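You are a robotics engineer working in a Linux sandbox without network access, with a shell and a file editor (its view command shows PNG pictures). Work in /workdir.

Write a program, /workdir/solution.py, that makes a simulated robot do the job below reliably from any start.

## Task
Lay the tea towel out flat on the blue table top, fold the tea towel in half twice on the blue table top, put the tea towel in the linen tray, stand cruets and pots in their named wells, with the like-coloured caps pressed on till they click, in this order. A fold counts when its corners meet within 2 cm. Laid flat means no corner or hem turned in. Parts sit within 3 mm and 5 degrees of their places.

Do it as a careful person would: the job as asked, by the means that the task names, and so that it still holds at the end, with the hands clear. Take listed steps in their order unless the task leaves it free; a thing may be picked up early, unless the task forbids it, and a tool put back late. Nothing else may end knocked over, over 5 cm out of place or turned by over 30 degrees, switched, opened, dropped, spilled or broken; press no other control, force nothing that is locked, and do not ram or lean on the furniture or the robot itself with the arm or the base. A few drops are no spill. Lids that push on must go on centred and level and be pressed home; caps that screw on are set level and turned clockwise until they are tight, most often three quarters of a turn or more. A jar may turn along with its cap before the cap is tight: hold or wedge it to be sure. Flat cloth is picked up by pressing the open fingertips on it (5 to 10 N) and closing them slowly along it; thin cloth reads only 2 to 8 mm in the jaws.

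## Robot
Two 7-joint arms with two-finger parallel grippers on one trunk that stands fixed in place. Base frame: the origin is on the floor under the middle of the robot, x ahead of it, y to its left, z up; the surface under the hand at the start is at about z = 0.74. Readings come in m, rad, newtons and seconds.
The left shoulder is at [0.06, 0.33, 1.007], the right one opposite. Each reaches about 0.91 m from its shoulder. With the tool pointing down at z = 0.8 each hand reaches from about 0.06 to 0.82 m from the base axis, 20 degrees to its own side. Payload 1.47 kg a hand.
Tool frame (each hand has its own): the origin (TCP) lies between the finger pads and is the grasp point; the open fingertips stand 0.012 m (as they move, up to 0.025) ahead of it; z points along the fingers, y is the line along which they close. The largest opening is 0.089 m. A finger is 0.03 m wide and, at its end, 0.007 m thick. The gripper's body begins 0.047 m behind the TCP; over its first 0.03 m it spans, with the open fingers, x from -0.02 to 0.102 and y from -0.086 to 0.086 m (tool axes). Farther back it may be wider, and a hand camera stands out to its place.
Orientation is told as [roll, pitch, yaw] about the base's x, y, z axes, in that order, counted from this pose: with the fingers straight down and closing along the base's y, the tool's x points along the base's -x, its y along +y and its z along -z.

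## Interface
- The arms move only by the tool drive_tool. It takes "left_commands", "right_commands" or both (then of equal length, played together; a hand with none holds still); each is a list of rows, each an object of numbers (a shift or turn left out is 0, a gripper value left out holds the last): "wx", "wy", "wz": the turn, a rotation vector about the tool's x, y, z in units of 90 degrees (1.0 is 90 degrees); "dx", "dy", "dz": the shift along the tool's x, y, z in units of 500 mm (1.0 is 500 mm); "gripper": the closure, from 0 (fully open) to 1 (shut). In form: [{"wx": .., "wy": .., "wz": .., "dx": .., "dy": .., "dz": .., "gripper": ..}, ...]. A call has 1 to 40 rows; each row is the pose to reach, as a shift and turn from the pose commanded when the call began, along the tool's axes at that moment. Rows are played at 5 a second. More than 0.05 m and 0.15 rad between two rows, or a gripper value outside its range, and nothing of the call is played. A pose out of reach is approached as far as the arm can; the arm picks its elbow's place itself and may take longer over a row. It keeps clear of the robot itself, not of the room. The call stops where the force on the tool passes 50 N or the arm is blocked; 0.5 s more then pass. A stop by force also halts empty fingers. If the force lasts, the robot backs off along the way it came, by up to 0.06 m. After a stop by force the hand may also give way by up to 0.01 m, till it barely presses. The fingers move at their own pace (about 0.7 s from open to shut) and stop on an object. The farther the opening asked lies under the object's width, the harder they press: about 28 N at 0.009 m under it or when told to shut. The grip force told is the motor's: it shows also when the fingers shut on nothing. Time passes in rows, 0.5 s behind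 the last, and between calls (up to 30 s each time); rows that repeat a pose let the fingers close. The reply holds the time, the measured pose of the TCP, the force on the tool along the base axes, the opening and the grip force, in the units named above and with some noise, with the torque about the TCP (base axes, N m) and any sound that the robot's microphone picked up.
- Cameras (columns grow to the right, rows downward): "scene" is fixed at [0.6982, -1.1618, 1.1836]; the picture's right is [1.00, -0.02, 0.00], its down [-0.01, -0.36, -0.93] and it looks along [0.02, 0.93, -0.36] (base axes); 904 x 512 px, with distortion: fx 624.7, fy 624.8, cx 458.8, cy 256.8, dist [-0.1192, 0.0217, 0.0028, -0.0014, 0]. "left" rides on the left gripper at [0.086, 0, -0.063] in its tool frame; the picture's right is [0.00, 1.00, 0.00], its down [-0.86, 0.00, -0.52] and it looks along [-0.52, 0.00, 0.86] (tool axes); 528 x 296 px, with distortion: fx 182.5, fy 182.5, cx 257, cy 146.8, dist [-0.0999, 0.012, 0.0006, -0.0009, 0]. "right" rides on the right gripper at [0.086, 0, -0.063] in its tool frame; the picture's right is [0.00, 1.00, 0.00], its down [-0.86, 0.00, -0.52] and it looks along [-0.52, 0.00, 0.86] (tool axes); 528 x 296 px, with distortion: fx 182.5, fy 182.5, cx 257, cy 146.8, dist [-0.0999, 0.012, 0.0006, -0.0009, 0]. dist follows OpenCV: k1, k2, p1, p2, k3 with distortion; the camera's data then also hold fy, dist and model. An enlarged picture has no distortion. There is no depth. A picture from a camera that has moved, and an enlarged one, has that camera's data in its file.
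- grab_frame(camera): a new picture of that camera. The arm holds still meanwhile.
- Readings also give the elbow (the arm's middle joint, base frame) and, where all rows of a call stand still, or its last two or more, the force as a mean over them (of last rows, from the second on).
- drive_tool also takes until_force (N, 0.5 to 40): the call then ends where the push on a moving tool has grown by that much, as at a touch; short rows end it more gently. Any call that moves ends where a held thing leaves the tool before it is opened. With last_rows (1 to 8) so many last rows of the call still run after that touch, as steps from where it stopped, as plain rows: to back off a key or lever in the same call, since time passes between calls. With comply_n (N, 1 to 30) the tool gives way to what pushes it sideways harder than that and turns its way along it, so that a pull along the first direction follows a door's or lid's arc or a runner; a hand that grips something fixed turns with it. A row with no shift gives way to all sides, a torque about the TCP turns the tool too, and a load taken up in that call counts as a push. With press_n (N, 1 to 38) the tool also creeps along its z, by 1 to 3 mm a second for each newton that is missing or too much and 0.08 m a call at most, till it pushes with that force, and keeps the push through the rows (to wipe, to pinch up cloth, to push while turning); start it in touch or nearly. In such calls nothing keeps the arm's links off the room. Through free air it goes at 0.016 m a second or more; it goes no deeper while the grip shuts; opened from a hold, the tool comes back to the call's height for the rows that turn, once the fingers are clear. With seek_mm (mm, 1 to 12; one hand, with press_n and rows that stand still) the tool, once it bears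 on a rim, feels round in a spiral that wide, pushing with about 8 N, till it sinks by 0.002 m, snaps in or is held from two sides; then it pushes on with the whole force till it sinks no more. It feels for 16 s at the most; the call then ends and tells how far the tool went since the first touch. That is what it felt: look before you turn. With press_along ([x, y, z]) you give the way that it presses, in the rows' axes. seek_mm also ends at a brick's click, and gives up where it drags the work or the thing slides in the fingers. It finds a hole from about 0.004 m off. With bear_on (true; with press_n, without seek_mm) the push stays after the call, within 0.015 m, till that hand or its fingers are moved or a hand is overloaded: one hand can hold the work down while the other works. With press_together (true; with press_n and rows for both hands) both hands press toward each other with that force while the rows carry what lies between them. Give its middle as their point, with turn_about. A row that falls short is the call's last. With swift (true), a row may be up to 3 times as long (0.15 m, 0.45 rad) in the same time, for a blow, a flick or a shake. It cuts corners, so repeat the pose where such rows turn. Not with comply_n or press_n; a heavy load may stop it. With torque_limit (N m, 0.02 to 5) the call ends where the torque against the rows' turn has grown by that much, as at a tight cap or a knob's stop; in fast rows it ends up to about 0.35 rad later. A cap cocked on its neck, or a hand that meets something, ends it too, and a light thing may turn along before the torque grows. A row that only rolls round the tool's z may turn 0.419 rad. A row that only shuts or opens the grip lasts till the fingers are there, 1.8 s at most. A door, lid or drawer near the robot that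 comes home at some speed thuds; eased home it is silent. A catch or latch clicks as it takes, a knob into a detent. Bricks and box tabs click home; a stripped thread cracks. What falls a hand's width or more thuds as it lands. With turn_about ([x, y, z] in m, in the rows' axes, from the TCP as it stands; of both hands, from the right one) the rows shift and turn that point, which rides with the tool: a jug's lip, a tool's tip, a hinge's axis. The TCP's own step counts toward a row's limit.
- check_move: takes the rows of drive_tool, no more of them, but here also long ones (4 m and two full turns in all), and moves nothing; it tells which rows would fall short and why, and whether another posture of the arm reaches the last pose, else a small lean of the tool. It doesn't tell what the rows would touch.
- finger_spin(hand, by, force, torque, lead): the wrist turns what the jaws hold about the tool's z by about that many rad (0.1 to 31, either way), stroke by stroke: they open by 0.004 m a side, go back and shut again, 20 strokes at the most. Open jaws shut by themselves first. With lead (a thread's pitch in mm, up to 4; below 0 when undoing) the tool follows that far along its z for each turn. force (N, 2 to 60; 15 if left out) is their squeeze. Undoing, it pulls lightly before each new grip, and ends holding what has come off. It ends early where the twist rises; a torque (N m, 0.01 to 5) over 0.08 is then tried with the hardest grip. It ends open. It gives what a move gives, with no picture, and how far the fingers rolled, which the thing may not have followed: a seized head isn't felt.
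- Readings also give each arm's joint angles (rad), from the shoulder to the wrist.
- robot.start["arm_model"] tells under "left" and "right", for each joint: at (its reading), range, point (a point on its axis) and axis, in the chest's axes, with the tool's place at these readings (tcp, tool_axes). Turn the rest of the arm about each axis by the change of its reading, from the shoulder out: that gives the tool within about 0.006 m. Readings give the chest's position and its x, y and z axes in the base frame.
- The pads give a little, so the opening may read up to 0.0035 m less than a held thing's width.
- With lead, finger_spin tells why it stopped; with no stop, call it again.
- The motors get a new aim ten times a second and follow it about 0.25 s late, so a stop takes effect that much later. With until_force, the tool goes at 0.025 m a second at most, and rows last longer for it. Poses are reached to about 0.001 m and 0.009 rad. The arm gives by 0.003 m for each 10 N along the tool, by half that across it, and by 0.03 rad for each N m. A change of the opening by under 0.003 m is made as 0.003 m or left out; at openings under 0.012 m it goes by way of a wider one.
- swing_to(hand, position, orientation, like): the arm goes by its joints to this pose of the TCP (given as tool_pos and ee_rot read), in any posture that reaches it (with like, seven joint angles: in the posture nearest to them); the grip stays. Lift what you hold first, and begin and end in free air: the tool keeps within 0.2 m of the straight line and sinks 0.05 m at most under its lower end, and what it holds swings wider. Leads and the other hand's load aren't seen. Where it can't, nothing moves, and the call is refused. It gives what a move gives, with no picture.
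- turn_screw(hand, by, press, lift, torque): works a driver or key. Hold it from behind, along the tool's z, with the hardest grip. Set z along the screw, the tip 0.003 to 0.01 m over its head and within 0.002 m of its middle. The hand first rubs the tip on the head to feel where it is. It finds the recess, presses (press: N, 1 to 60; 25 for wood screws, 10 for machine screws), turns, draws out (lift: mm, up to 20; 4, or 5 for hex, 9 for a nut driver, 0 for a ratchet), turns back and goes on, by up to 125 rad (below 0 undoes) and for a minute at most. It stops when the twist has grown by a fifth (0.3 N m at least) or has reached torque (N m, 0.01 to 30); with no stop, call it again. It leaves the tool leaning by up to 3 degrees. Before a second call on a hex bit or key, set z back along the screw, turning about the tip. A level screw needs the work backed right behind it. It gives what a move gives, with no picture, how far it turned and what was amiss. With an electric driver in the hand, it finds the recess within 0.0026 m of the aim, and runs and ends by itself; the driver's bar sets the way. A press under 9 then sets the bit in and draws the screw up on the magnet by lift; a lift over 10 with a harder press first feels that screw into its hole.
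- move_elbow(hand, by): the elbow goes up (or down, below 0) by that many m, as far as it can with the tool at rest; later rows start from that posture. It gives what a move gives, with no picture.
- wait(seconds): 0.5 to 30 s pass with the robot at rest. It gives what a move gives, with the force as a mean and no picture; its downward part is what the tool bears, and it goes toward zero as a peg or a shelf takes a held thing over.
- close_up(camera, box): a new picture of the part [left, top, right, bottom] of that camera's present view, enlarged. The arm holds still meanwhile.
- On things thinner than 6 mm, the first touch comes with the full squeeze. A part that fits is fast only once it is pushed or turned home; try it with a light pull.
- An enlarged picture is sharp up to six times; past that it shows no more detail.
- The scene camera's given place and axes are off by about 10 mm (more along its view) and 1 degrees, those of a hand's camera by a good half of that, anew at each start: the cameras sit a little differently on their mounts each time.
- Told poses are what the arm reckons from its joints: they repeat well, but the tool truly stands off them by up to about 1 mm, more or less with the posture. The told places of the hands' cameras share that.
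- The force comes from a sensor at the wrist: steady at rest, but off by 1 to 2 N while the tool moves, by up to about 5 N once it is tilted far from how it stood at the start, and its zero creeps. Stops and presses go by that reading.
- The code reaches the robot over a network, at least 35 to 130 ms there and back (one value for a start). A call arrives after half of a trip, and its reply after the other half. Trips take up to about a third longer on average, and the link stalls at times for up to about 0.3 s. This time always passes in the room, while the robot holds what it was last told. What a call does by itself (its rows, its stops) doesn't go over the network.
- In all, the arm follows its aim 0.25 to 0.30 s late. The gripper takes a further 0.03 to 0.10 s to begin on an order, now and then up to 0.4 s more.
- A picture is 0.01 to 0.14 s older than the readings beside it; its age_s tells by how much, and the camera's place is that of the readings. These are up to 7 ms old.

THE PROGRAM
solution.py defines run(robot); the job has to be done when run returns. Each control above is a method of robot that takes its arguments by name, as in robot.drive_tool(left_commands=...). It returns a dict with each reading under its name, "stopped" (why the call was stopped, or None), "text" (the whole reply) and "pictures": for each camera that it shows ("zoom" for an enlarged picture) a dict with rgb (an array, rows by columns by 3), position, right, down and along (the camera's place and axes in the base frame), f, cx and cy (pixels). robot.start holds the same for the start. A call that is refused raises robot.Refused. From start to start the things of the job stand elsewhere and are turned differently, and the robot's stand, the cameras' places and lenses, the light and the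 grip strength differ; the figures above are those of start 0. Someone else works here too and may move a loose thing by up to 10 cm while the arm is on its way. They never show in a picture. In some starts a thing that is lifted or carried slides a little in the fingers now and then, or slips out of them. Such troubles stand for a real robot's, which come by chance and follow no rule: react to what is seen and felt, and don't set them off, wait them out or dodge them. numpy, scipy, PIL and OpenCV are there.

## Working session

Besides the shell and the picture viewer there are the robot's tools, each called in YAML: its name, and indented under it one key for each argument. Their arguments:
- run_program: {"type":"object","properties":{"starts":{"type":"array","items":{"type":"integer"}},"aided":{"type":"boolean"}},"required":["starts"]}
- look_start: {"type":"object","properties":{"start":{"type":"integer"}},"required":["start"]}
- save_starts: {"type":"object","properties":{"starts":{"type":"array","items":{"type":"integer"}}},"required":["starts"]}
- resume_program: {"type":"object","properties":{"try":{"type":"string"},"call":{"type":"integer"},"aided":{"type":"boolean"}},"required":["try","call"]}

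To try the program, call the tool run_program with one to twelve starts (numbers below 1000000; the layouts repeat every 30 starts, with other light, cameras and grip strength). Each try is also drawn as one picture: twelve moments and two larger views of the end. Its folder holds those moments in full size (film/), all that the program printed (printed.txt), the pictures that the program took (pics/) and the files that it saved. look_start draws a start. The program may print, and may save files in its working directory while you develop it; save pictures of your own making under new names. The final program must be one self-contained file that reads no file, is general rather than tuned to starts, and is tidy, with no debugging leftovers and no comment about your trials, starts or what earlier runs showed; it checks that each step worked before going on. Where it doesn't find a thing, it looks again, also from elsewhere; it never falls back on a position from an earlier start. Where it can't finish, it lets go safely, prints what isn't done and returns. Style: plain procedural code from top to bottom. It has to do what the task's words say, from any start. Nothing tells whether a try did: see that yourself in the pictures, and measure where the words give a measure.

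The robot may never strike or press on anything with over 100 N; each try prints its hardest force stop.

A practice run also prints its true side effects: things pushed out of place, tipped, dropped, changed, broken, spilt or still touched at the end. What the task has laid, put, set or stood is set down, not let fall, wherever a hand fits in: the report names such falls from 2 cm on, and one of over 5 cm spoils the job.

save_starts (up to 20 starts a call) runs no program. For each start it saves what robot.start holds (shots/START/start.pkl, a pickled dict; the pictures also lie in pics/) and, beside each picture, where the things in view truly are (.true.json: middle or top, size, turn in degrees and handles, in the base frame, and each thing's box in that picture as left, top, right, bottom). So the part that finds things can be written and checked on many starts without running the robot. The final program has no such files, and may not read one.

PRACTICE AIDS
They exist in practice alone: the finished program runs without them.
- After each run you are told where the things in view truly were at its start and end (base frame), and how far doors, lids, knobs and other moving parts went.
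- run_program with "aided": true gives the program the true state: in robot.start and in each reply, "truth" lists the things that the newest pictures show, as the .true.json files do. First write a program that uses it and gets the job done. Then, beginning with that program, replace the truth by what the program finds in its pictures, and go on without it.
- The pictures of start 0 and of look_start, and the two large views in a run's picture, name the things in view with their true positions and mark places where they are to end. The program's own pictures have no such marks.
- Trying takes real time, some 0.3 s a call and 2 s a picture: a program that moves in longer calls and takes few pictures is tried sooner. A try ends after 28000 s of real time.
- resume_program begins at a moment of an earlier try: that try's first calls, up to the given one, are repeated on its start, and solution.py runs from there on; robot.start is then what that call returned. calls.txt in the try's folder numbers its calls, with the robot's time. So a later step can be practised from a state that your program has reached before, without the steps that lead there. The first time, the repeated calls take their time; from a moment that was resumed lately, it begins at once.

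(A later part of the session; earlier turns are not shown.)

```bash
cd /workdir && wc -l src/*.py && cat src/10_core.py
```

```text
   284 src/10_core.py
   103 src/20_see.py
   298 src/30_find.py
   101 src/35_survey.py
   461 src/40_cloth.py
   221 src/45_fold.py
   410 src/50_items.py
    33 src/60_run.py
    71 src/80_dev.py
    55 src/90_exp.py
    20 src/91_res.py
    17 src/93_slip.py
    15 src/94_probe.py
  2089 total
"""Spread, fold and put away the tea towel, then fill the cruet stand and cap the cruets."""
import itertools
import math

import cv2
import numpy as np
from scipy import ndimage
from scipy.optimize import least_squares
from scipy.spatial.transform import Rotation

HANDS = ("left", "right")
SIDE = {"left": 1, "right": -1}
OTHER = {"left": "right", "right": "left"}
SHOULDER = {"left": np.array([0.06, 0.33, 1.007]), "right": np.array([0.06, -0.33, 1.007])}
REST = {"left": [0.42, 0.3, 1.12], "right": [0.37, -0.52, 1.12]}
REST_POSTURE = [0, -0.3, 0, 1.9, 0, 1.3, 0]
UP = np.array([0.0, 0.0, 1.0])
CIRCLE = np.array([(math.cos(angle), math.sin(angle)) for angle in np.radians(np.arange(0, 360, 20))])
TOOL_DOWN = np.diag([-1.0, 1.0, -1.0])
CAMERA_IN_TOOL = np.array([0.086, 0.0, -0.063])
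CAMERA_PITCH = 31.1
FINGERTIP = 0.025
FULL_GAP = 0.089
TABLE_Z = 0.74
SAFE_HEIGHT = 0.135

state = {}


class Trouble(Exception):
    """A step did not go as planned."""


class Slipped(Trouble):
    """What a hand held has left it."""


# ---------------------------------------------------------------- geometry

def unit(vector):
    return np.asarray(vector, float) / (np.linalg.norm(vector) + 1e-12)


def heading(degrees):
    return np.array([math.cos(math.radians(degrees)), math.sin(math.radians(degrees))])


def bearing(vector):
    return math.degrees(math.atan2(vector[1], vector[0]))


def wrap(degrees, period=360):
    return (degrees + period / 2) % period - period / 2


def above(point, height):
    """The point at this height over the table top."""
    return np.array([point[0], point[1], TABLE_Z + height])


def distance(a, b):
    return float(np.linalg.norm(np.asarray(a)[:2] - np.asarray(b)[:2]))


def rectangle(centre, size, yaw):
    along, across = heading(yaw) * size[0] / 2, heading(yaw + 90) * size[1] / 2
    return np.array([centre[:2] + i * along + j * across for i, j in ((-1, 1), (-1, -1), (1, -1), (1, 1))])


def separation(first, second):
    """The gap between two convex outlines; below zero where they overlap."""
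    gaps = []
    for one, two in ((first, second), (second, first)):
        for a, b in zip(one, np.roll(one, -1, axis=0)):
            if distance(a, b) > 1e-9:
                normal = unit([b[1] - a[1], a[0] - b[0]])
                normal *= np.sign(normal @ (a - one.mean(axis=0)))
                gaps.append(((two - a) @ normal).min())
    return max(gaps)


def lean(tilt, toward):
    """The turn that swings downward fingers by `tilt` toward an azimuth."""
    return Rotation.from_rotvec(np.append(heading(toward - 90), 0) * math.radians(tilt)).as_matrix()


def about_z(degrees):
    return Rotation.from_euler("z", degrees, degrees=True).as_matrix()


def attitude(azimuth, tilt=0.0):
    """Tool axes with the camera on the side `azimuth` and the fingers leaning that way by `tilt`."""
    return lean(tilt, azimuth) @ about_z(azimuth + 180) @ TOOL_DOWN


def camera_side(axes):
    """The azimuth of the hand's camera once the lean is taken out."""
    return bearing(Rotation.align_vectors([[0, 0, -1.0]], [axes[:, 2]])[0].apply(axes[:, 0]))


def outward(hand, point):
    return bearing(np.asarray(point)[:2] - SHOULDER[hand][:2])


def wrist_offset(hand, pose):
    """From the shoulder to the wrist, for a pose of the tool."""
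    along = pose[1][:, 2]
    offset = pose[0] - 0.247 * along - SHOULDER[hand]
    return offset - 0.076 * unit(offset - along * (offset @ along))


def too_far(hand, pose, limit=0.615):
    return np.linalg.norm(wrist_offset(hand, pose)) > limit


def too_near(hand, pose):
    offset = wrist_offset(hand, pose)
    return offset[:2] @ heading(outward(hand, pose[0])) < 0.19 - max(0.0, offset[2] - 0.15) / 2


def tip_pose(hand, tip, azimuth, tilt=0, level=False):
    """The pose with the shut fingertips at `tip`, leaning outward by `tilt` or as far as the reach asks.

    With `level` both fingertips stay equally high."""
    toward = outward(hand, tip)
    if level:
        toward = azimuth if abs(wrap(azimuth - toward)) <= 90 else azimuth + 180

    def leaning(angle):
        axes = lean(angle, toward) @ attitude(azimuth)
        return np.asarray(tip) - FINGERTIP * axes[:, 2], axes

    def stretch(angle):
        return np.linalg.norm(wrist_offset(hand, leaning(angle)))

    while too_far(hand, leaning(tilt)) and tilt < 85 and stretch(tilt + 1) < stretch(tilt) - 0.0004:
        tilt += 1
    while too_near(hand, leaning(tilt)) and tilt > -25:
        tilt -= 1
    return leaning(tilt)


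def raised(pose, height):
    return pose[0] + [0, 0, height], pose[1]


# ---------------------------------------------------------------- moving

def call(control, **arguments):
    """Use a control that moves or waits, and keep its readings."""
    try:
        state["reading"] = getattr(state["robot"], control)(**arguments)
    except state["robot"].Refused as refusal:
        raise Trouble(f"{control} was refused ({refusal})") from None
    return state["reading"]


def pose_of(hand):
    reading = state["reading"]
    axes = Rotation.from_euler("xyz", reading[hand + "_ee_rot"]).as_matrix() @ TOOL_DOWN
    return np.array(reading[hand + "_tool_pos"], float), axes


def tip_of(hand):
    position, axes = pose_of(hand)
    return position + FINGERTIP * axes[:, 2]


def azimuth_of(hand):
    return camera_side(pose_of(hand)[1])


def gap_of(hand):
    return state["reading"][hand + "_finger_gap"]


def closure(gap):
    return float(np.clip(1 - gap / FULL_GAP, 0, 1))


def row_to(origin, pose, gap=None):
    shift = origin[1].T @ (pose[0] - origin[0]) / 0.5
    turn = Rotation.from_matrix(origin[1].T @ pose[1]).as_rotvec() / (math.pi / 2)
    row = dict(zip(("dx", "dy", "dz", "wx", "wy", "wz"), map(float, np.append(shift, turn))))
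    if gap is not None:
        row["gripper"] = closure(gap)
    return row


def between(a, b, share):
    """A pose on the way from one to another; the camera never swings round past the robot's side."""
    spin = camera_side(b[1]) - camera_side(a[1])
    turn = Rotation.from_matrix((about_z(spin) @ a[1]).T @ b[1]).as_rotvec()
    return a[0] + share * (b[0] - a[0]), about_z(share * spin) @ a[1] @ Rotation.from_rotvec(share * turn).as_matrix()


def rows_needed(a, b, step):
    turns = [between(a, b, share)[1] for share in np.linspace(0, 1, 4)]
    turn = 3 * max(Rotation.from_matrix(one.T @ two).magnitude() for one, two in zip(turns, turns[1:]))
    return max(np.linalg.norm(b[0] - a[0]) / step, turn / 0.135, 1e-6)


def play(rows, **options):
    """Play rows, given for each hand as a list of (pose, gap)."""
    return call("drive_tool", **{hand + "_commands": [row_to(pose_of(hand), *row) for row in hand_rows]
                                 for hand, hand_rows in rows.items()}, **options)


def travel(ways, step=0.045, gap=None, **options):
    """Move smoothly through the poses that `ways` lists for each hand; true where a touch ended the move."""
    ways = {hand: [pose_of(hand)] + list(way) for hand, way in ways.items()}
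    legs = max(len(way) for way in ways.values()) - 1
    ways = {hand: way + [way[-1]] * (legs + 1 - len(way)) for hand, way in ways.items()}
    marks = np.cumsum([0] + [max(rows_needed(way[i], way[i + 1], step) for way in ways.values()) for i in range(legs)])
    pace = np.concatenate([[0.5], np.ones(max(0, math.ceil(marks[-1] - 1.25))), [0.5, 0.25]])
    if marks[-1] < 0.5:
        pace = np.ones(1)
    stations = np.interp(np.cumsum(pace) / pace.sum() * marks[-1], marks, np.arange(legs + 1))
    for first in range(0, len(stations), 40):
        rows = {hand: [] for hand in ways}
        for station in stations[first:first + 40]:
            leg = min(int(station), legs - 1)
            for hand, way in ways.items():
                rows[hand].append((between(way[leg], way[leg + 1], station - leg), gap))
        stopped = play(rows, **options)["stopped"]
        if stopped and "until_force" in options and "as much as was asked" in stopped:
            return True
        if stopped:
            raise (Slipped if "left the tool" in stopped else Trouble)(stopped)
        for hand in ways:
            if np.linalg.norm(pose_of(hand)[0] - rows[hand][-1][0][0]) > 0.015:
                raise Trouble(f"the {hand} hand did not get where it was sent")
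    return False


def carry(routes, **options):
    """Lead the fingertips along straight legs; `routes` lists (tip, azimuth) for each hand."""
    routes = {hand: [(tip_of(hand), azimuth_of(hand))] + list(route) for hand, route in routes.items()}
    ways = {hand: [] for hand in routes}
    for leg in range(max(len(route) for route in routes.values()) - 1):
        ends = {hand: (route[min(leg, len(route) - 1)], route[min(leg + 1, len(route) - 1)])
                for hand, route in routes.items()}
        pieces = 1 + int(max(np.linalg.norm(b[0] - a[0]) / 0.12 + abs(b[1] - a[1]) / 90 for a, b in ends.values()))
        for share in np.arange(1, pieces + 1) / pieces:
            for hand, (a, b) in ends.items():
                ways[hand].append(tip_pose(hand, a[0] + share * (b[0] - a[0]), a[1] + share * (b[1] - a[1])))
    return travel(ways, **options)


def fly(poses, gap=None):
    """Take each hand to its pose, over the top of everything on the table."""
    def high(pose):
        return raised(pose, max(0.0, TABLE_Z + SAFE_HEIGHT - pose[0][2] - FINGERTIP * pose[1][2, 2]))

    rise(poses, SAFE_HEIGHT)
    travel({hand: [high(pose), pose] for hand, pose in poses.items()}, gap=gap)


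def set_gap(hands, gap):
    call("drive_tool", **{hand + "_commands": [{"gripper": closure(gap)}] for hand in hands})


def rise(hands, height):
    """Lift the hands straight up till their fingertips are at least this high."""
    poses = {hand: raised(pose_of(hand), TABLE_Z + height - tip_of(hand)[2])
             for hand in hands if tip_of(hand)[2] < TABLE_Z + height - 0.01}
    if poses:
        travel({hand: [tip_pose(hand, above(tip_of(hand), height), azimuth_of(hand)) if too_far(hand, pose) else pose]
                for hand, pose in poses.items()})


def swing(hand, pose, posture):
    """Go through free air to a pose, with the arm's joints as near these angles as they can be."""
    rise([hand], 0.2)
    call("swing_to", hand=hand, position=list(map(float, pose[0])), like=posture,
         orientation=Rotation.from_matrix(pose[1] @ TOOL_DOWN).as_euler("xyz").tolist())


def rest(hand):
    """Take an empty hand out of the way, with the arm in the posture that reaches all over the table."""
    if np.linalg.norm(pose_of(hand)[0] - REST[hand]) > 0.01:
        swing(hand, (REST[hand], attitude(0, 5)), REST_POSTURE)
```

```bash
cd /workdir && cat src/45_fold.py
```

```text
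# ---------------------------------------------------------------- the towel: folding it and putting it away

HALVED = np.array([TOWEL_LENGTH / 2, TOWEL_WIDTH])
QUARTERED = np.array([TOWEL_WIDTH / 2, TOWEL_LENGTH / 2])
OVERHANG = 0.012
HEM_HELD, HEM_SPAN = 0.018, 0.154
SCOOP_LEAN = 18
SCOOP_WAY = [(-0.008, -0.022), (-0.003, -0.02), (-0.0015, -0.014), (-0.001, -0.005), (0.001, 0.003), (0.005, 0.01), (0.011, 0.017)]
SCOOP_POSTURE = [-0.7, -0.3, 1.75, 2.6, 0.0, 0.3, 2.4]


def fold_by_middle(outline):
    """Pinch the flat towel across its middle, lift it so that its halves hang together, and lay it down again."""
    place, size = place_of(quad_of(outline))
    place = spot(place, (TOWEL_LENGTH - size[0]) / 2 - 0.002, 0)[:2], place[1]
    half, span, yaw = TOWEL_LENGTH / 2, TOWEL_WIDTH - 0.07, state["bay"][1]
    if pinch({hand: (spot(place, 0, SIDE[hand] * span / 2), place[1] + 90 * SIDE[hand]) for hand in HANDS}, 0.044, 8):
        raise Trouble("the towel's middle could not be pinched")
    print("GRIP", [gap_of(hand) for hand in HANDS])  #dev
    span = distance(tip_of("left"), tip_of("right")) - 0.003
    trail(span, [(-half / 4, half + 0.015)], place=place, step=0.03)
    edge, azimuths = along_bay(state["table"][0][0]), {hand: yaw + 90 * SIDE[hand] for hand in HANDS}
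    trail(span, [(edge - 0.05, half + 0.015), (edge - 0.05, half - 0.06)], azimuths, step=0.04)
    trail(span, [(half - 0.08, 0.05), (half - 0.01, 0.012)], azimuths, step=0.025)
    open_ahead(HANDS, 0.05 * heading(yaw), 0.06)


def drag(ways):
    """Move the folded towel under shut fingertips; `ways` lists their (point, azimuth), row by row, for each hand."""
    fly({hand: touch_pose(hand, *way[0], 0.04) for hand, way in ways.items()}, gap=0.0)
    travel({hand: [touch_pose(hand, *way[0], 0.007)] for hand, way in ways.items()}, step=0.02)
    play({hand: [(touch_pose(hand, *station, 0.007 + 0.0001 * (i % 2)), None) for i, station in enumerate(way[:1] * 3 + way + way[-1:] * 2)]
          for hand, way in ways.items()}, press_n=3)
    rise(ways, SAFE_HEIGHT)


def roomy_centre(ahead, wish, points):
    """The centre this far ahead, and as near `wish` aside as may be, about which these points stay clear of everything."""
    return max((np.array([ahead, aside]) for aside in np.arange(-0.2, 0.15, 0.005)),
               key=lambda centre: min(room_for(points + [*centre, 0], []), 0.015) - 0.05 * abs(centre[1] - wish))


def give_quarter_turn(outline, turn):
    """Turn the folded towel to the left (1) or to the right (-1), and bring it near the table's edge; gives its new outline."""
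    place, size = place_of(quad_of(outline))
    size, ahead = size[::-1], state["table"][0][0] + size[1] / 2 + 0.025
    swept = [above((along, across), height) for along in np.linspace(-size[0] / 2 - 0.04, size[0] / 2, 12)
             for across, height in ((size[1] / 2, 0), (-size[1] / 2, 0), (-0.2, 0.085))]
    places = np.array([(*place[0], place[1] - 90 * turn),
                       (*roomy_centre(ahead, place[0][1], ring(np.zeros(2), np.hypot(*size) / 2)), 3 * turn),
                       (*roomy_centre(ahead, 0, np.array(swept)), 3 * turn)])
    marks = np.cumsum([0] + [max(distance(a, b) / 0.012, abs(b[2] - a[2]) / 4.3, 1) for a, b in zip(places, places[1:])])
    way = np.array([np.interp(np.linspace(0, marks[-1], min(35, 3 + int(marks[-1]))), marks, values) for values in places.T]).T
    drag({hand: [(spot((station[:2], station[2]), turn * SIDE[hand] * (0.05 - size[0] / 2), SIDE[hand] * (size[1] / 2 - 0.04)),
                  station[2] + 30 * turn + 40 * SIDE[hand]) for station in way] for hand in HANDS})
    return look_down_on(places[-1, :2], size[0] / 2 + 0.1)


def reach_of(outline, aside):
    """How far ahead the cloth begins and ends on a line this far aside."""
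    ahead = outline[np.abs(outline[:, 1] - aside) < 0.015, 0]
    if len(ahead) == 0:
        raise Trouble("the towel is not where it was slid")
    return np.array([ahead.min(), ahead.max()])


def pull_over_edge(outline, offsets):
    """Draw the towel back till its near side overhangs the edge, each hand this far from that side's middle; gives its corners."""
    quad = quad_of(outline)
    lengths = {hand: np.ptp(reach_of(outline, quad[:2, 1].mean() + offset)) for hand, offset in offsets.items()}
    asides = {hand: quad[:2, 1].mean() + offset for hand, offset in offsets.items()}
    hems = {hand: reach_of(outline, aside)[0] for hand, aside in asides.items()}
    for _ in range(3):
        goal = state["table"][0][0] - OVERHANG
        rows = min(35, 3 + int(max(abs(hem - goal) for hem in hems.values()) / 0.01))
        drag({hand: [(np.array([ahead + 0.05, asides[hand]]), 90 * SIDE[hand]) for ahead in np.linspace(hem, goal, rows)]
              for hand, hem in hems.items()})
        length = max(lengths.values())
        outline = look_down_on(np.array([goal + length / 2 + 0.02, quad[:2, 1].mean()]), length / 2 + 0.1)
        quad = quad_of(outline)
        asides = {hand: quad[:2, 1].mean() + offset for hand, offset in offsets.items()}
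        hems = {hand: reach_of(outline, aside)[1] - lengths[hand] for hand, aside in asides.items()}
        print("OVERHANG", [round(1000 * (state["table"][0][0] - hem), 1) for hem in hems.values()], lengths, asides, state["table"][0][0]); mismatch()  #dev
        if all(-0.006 < hem - goal < 0.009 for hem in hems.values()):
            return quad
    raise Trouble("the towel could not be drawn over the table's edge")


def hem_pose(hand, tip, slant, tilt=0):
    """The pose for a hem that lies across, leaning to the left by `slant`, and forward by `tilt` or as far as the reach asks."""
    axes = lean(tilt, 0) @ lean(slant, 90) @ attitude(90 * SIDE[hand])
    pose = tip - FINGERTIP * axes[:, 2], axes
    return hem_pose(hand, tip, slant, tilt + 2) if too_far(hand, pose, 0.595) and tilt < 40 else pose


def scoop(asides, slant=0.0):
    """Raise the overhanging side on one finger of each hand, this far aside, and close the jaws on all its layers."""
    wide = 0.088

    def pose(hand, ahead, height, gap=wide):
        """With the lower fingertip at this height, and this far ahead of the table's edge."""
        position, axes = hem_pose(hand, above((state["table"][0][0] + ahead, asides[hand]), height), slant, SCOOP_LEAN)
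        return position + axes @ [0, SIDE[hand] * gap / 2, 0.013 * (gap / FULL_GAP) ** 3.8], axes

    for hand in asides:
        swing(hand, pose(hand, 0, 0.15), SCOOP_POSTURE)
    travel({hand: [pose(hand, -OVERHANG - 0.01, 0.01), pose(hand, -OVERHANG - 0.008, -0.021)] for hand in asides}, step=0.03, gap=wide)
    way = [(*station, wide) for station in SCOOP_WAY] + [(SCOOP_WAY[-1][0], 0.018, gap) for gap in np.linspace(wide, 0, 18)]
    play({hand: [(pose(hand, *station), station[2]) for station in way] for hand in asides})
    set_gap(list(asides), 0.0)
    print("GRIP", [gap_of(hand) for hand in asides]); peek([state["table"][0][0] + 0.03, min(asides.values()) - 0.03], 50)  #dev
    check_holds(*asides)


def far_corner(hand, expected):
    """Where the far corner on a hand's side lies, now that the towel has been stirred."""
    picture = enlargement(hand, ring(expected, 0.08))
    DEV["shots"].append(dict(picture, tag="arc", truth=DEV["truth"]))  #dev
    corner = corner_toward(towel_outline(picture, expected, 0.1), 45 * SIDE[hand])[0]
    print("FAR", hand, np.round(1000 * (corner - expected), 1))  #dev
    return corner if distance(corner, expected) < 0.03 else expected


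def fold_by_hem(quad):
    """Take the halved towel by its overhanging side and lay that on its far side.

    Off the middle of the table the hands lean sideways, or the nearer arm would meet its own shoulder."""
    middle = quad[:2, 1].mean() - np.clip(quad[:2, 1].mean(), -0.012, 0.012)

    def lead(origin, stations, step):
        travel({hand: [hem_pose(hand, spot(origin, along, SIDE[hand] * HEM_SPAN / 2, height), 100 * middle) for along, height in stations]
                for hand in HANDS}, step=step)
        check_holds(*HANDS)

    scoop({hand: middle + SIDE[hand] * HEM_SPAN / 2 for hand in HANDS}, 100 * middle)
    lead((np.array([state["table"][0][0], middle]), place_of(quad)[0][1]), [(0.07, 0.083), (0.14, 0.13)], 0.025)
    left, right = far_corner("left", quad[3]), far_corner("right", quad[2])
    yaw = bearing(left - right) - 90
    print("AIM", yaw, middle - quad[1, 1])  #dev
    lead((spot((right, yaw), -HEM_HELD, middle - quad[1, 1])[:2], yaw), [(-0.078, 0.097), (-0.03, 0.052), (-0.007, 0.02)], 0.02)
    peek(right - [0.07, 0], 70)  #dev
    open_ahead(HANDS, 0.05 * heading(yaw), 0.04)


def put_in_tray(quad, offset, across):
    """Take the packet by its overhanging side, and draw it over the rim into the tray."""
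    (middle, yaw), length = place_of(quad)[0], QUARTERED[1 - across] - HEM_HELD
    grip = np.array([state["table"][0][0], quad[:2, 1].mean() + offset]), yaw
    rest("right")
    scoop({"left": grip[0][1]})
    carry({"left": [(spot(grip, share * length / 2, 0, share * (length + 0.07)), 90) for share in (0.4, 1)]}, step=0.03)
    try:
        swing("left", tip_pose("left", tip_of("left"), 0), REST_POSTURE)
    except Trouble as trouble:
        print(f"Going on without a swing: {trouble}.")

    def rim():
        way = state["tray"][1] + 90 * across
        return spot((state["tray"][0], way), -TRAY_SIZE[across] / 2, -offset)[:2], way

    carry({"left": [(spot(rim(), -0.06, 0, length + 0.07), rim()[1] - 90)]}, step=0.035)
    check_holds("left")
    seen = find_tray([snapshot("left")])
    print("TRAY", state["tray"], seen)  #dev
    if seen and distance(seen[0], state["tray"][0]) > 0.02:
        state["tray"] = seen
    stations = [(length - outside) * heading(slope) + [0, TRAY_HEIGHT]
                for slope, outside in ((110, 0.04), (70, 0.04), (45, 0.04), (20, 0.028), (2, 0.004))] + [(length + 0.031, 0.022)]
    for part in (stations[:3], stations[3:5], stations[5:]):
        carry({"left": [(spot(rim(), along, 0, height), rim()[1] - 90) for along, height in part]}, step=0.022)
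        peek(state["tray"][0], 90)  #dev
    check_holds("left")
    open_ahead(["left"], 0.022 * heading(rim()[1]), 0.03)


def confirm_in_tray():
    tray = state["tray"]
    fly({"left": view_pose("left", tray[0] - [0, 0.08], 0.4, 0)}, gap=FULL_GAP)
    picture = enlargement("left", ring(tray[0], 0.22))
    DEV["shots"].append(dict(picture, tag="tray", truth=DEV["truth"]))  #dev
    outline = towel_outline(picture, tray[0], 0.3)
    if clear_of(outline, tray, TRAY_SIZE).max() > 0:
        raise Trouble("the towel is not wholly in the tray")
    confirm(outline, QUARTERED, 0.018, 0.02, "the towel has come undone in the tray")


def put_towel_away(outline):
    """Spread the towel, fold it twice and lay it in the tray; where a step fails, begin again."""
    for attempt in range(8):
        try:
            if attempt:
                outline = regain_towel()
            print("STAGE flatten")  #dev
            spread_towel(HANDS[1 - attempt % 2], outline)
            outline = look_down_on(bay(0.24, 0), 0.33)
            confirm(outline, (TOWEL_LENGTH, TOWEL_WIDTH), 0.02, 0.026, "the towel does not lie flat")
            print("STAGE fold1")  #dev
            fold_by_middle(outline)
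            outline = look_down_on(bay(0.14, 0), 0.26)
            confirm(outline, HALVED, 0.005, 0.018, "the corners of the first fold do not meet")
            print("STAGE fold2")  #dev
            sides = {hand: SIDE[hand] * HEM_SPAN / 2 for hand in HANDS}
            quad = pull_over_edge(give_quarter_turn(outline, 1), sides)
            fold_by_hem(quad)
            outline = look_down_on(quad.mean(axis=0) + [0.07, 0], 0.22)
            confirm(outline, QUARTERED, np.array([0.006, 0.011]), 0.016, "the corners of the second fold do not meet")
            print("STAGE tray")  #dev
            if DEV["across"]:
                put_in_tray(pull_over_edge(outline, sides), 0, 1)
            else:
                outline = give_quarter_turn(outline, -1)
                rest("right")
                put_in_tray(pull_over_edge(outline, {"left": -0.015}), -0.022, 0)
            return confirm_in_tray()
        except Trouble as trouble:
            print(f"Beginning the towel again: {trouble}.")
            peek()  #dev
            if time.time() - DEV["t0"] > DEV.get("limit", 1e9): raise Trouble("late")  #dev
    raise Trouble("the towel could not be folded and put away")
```

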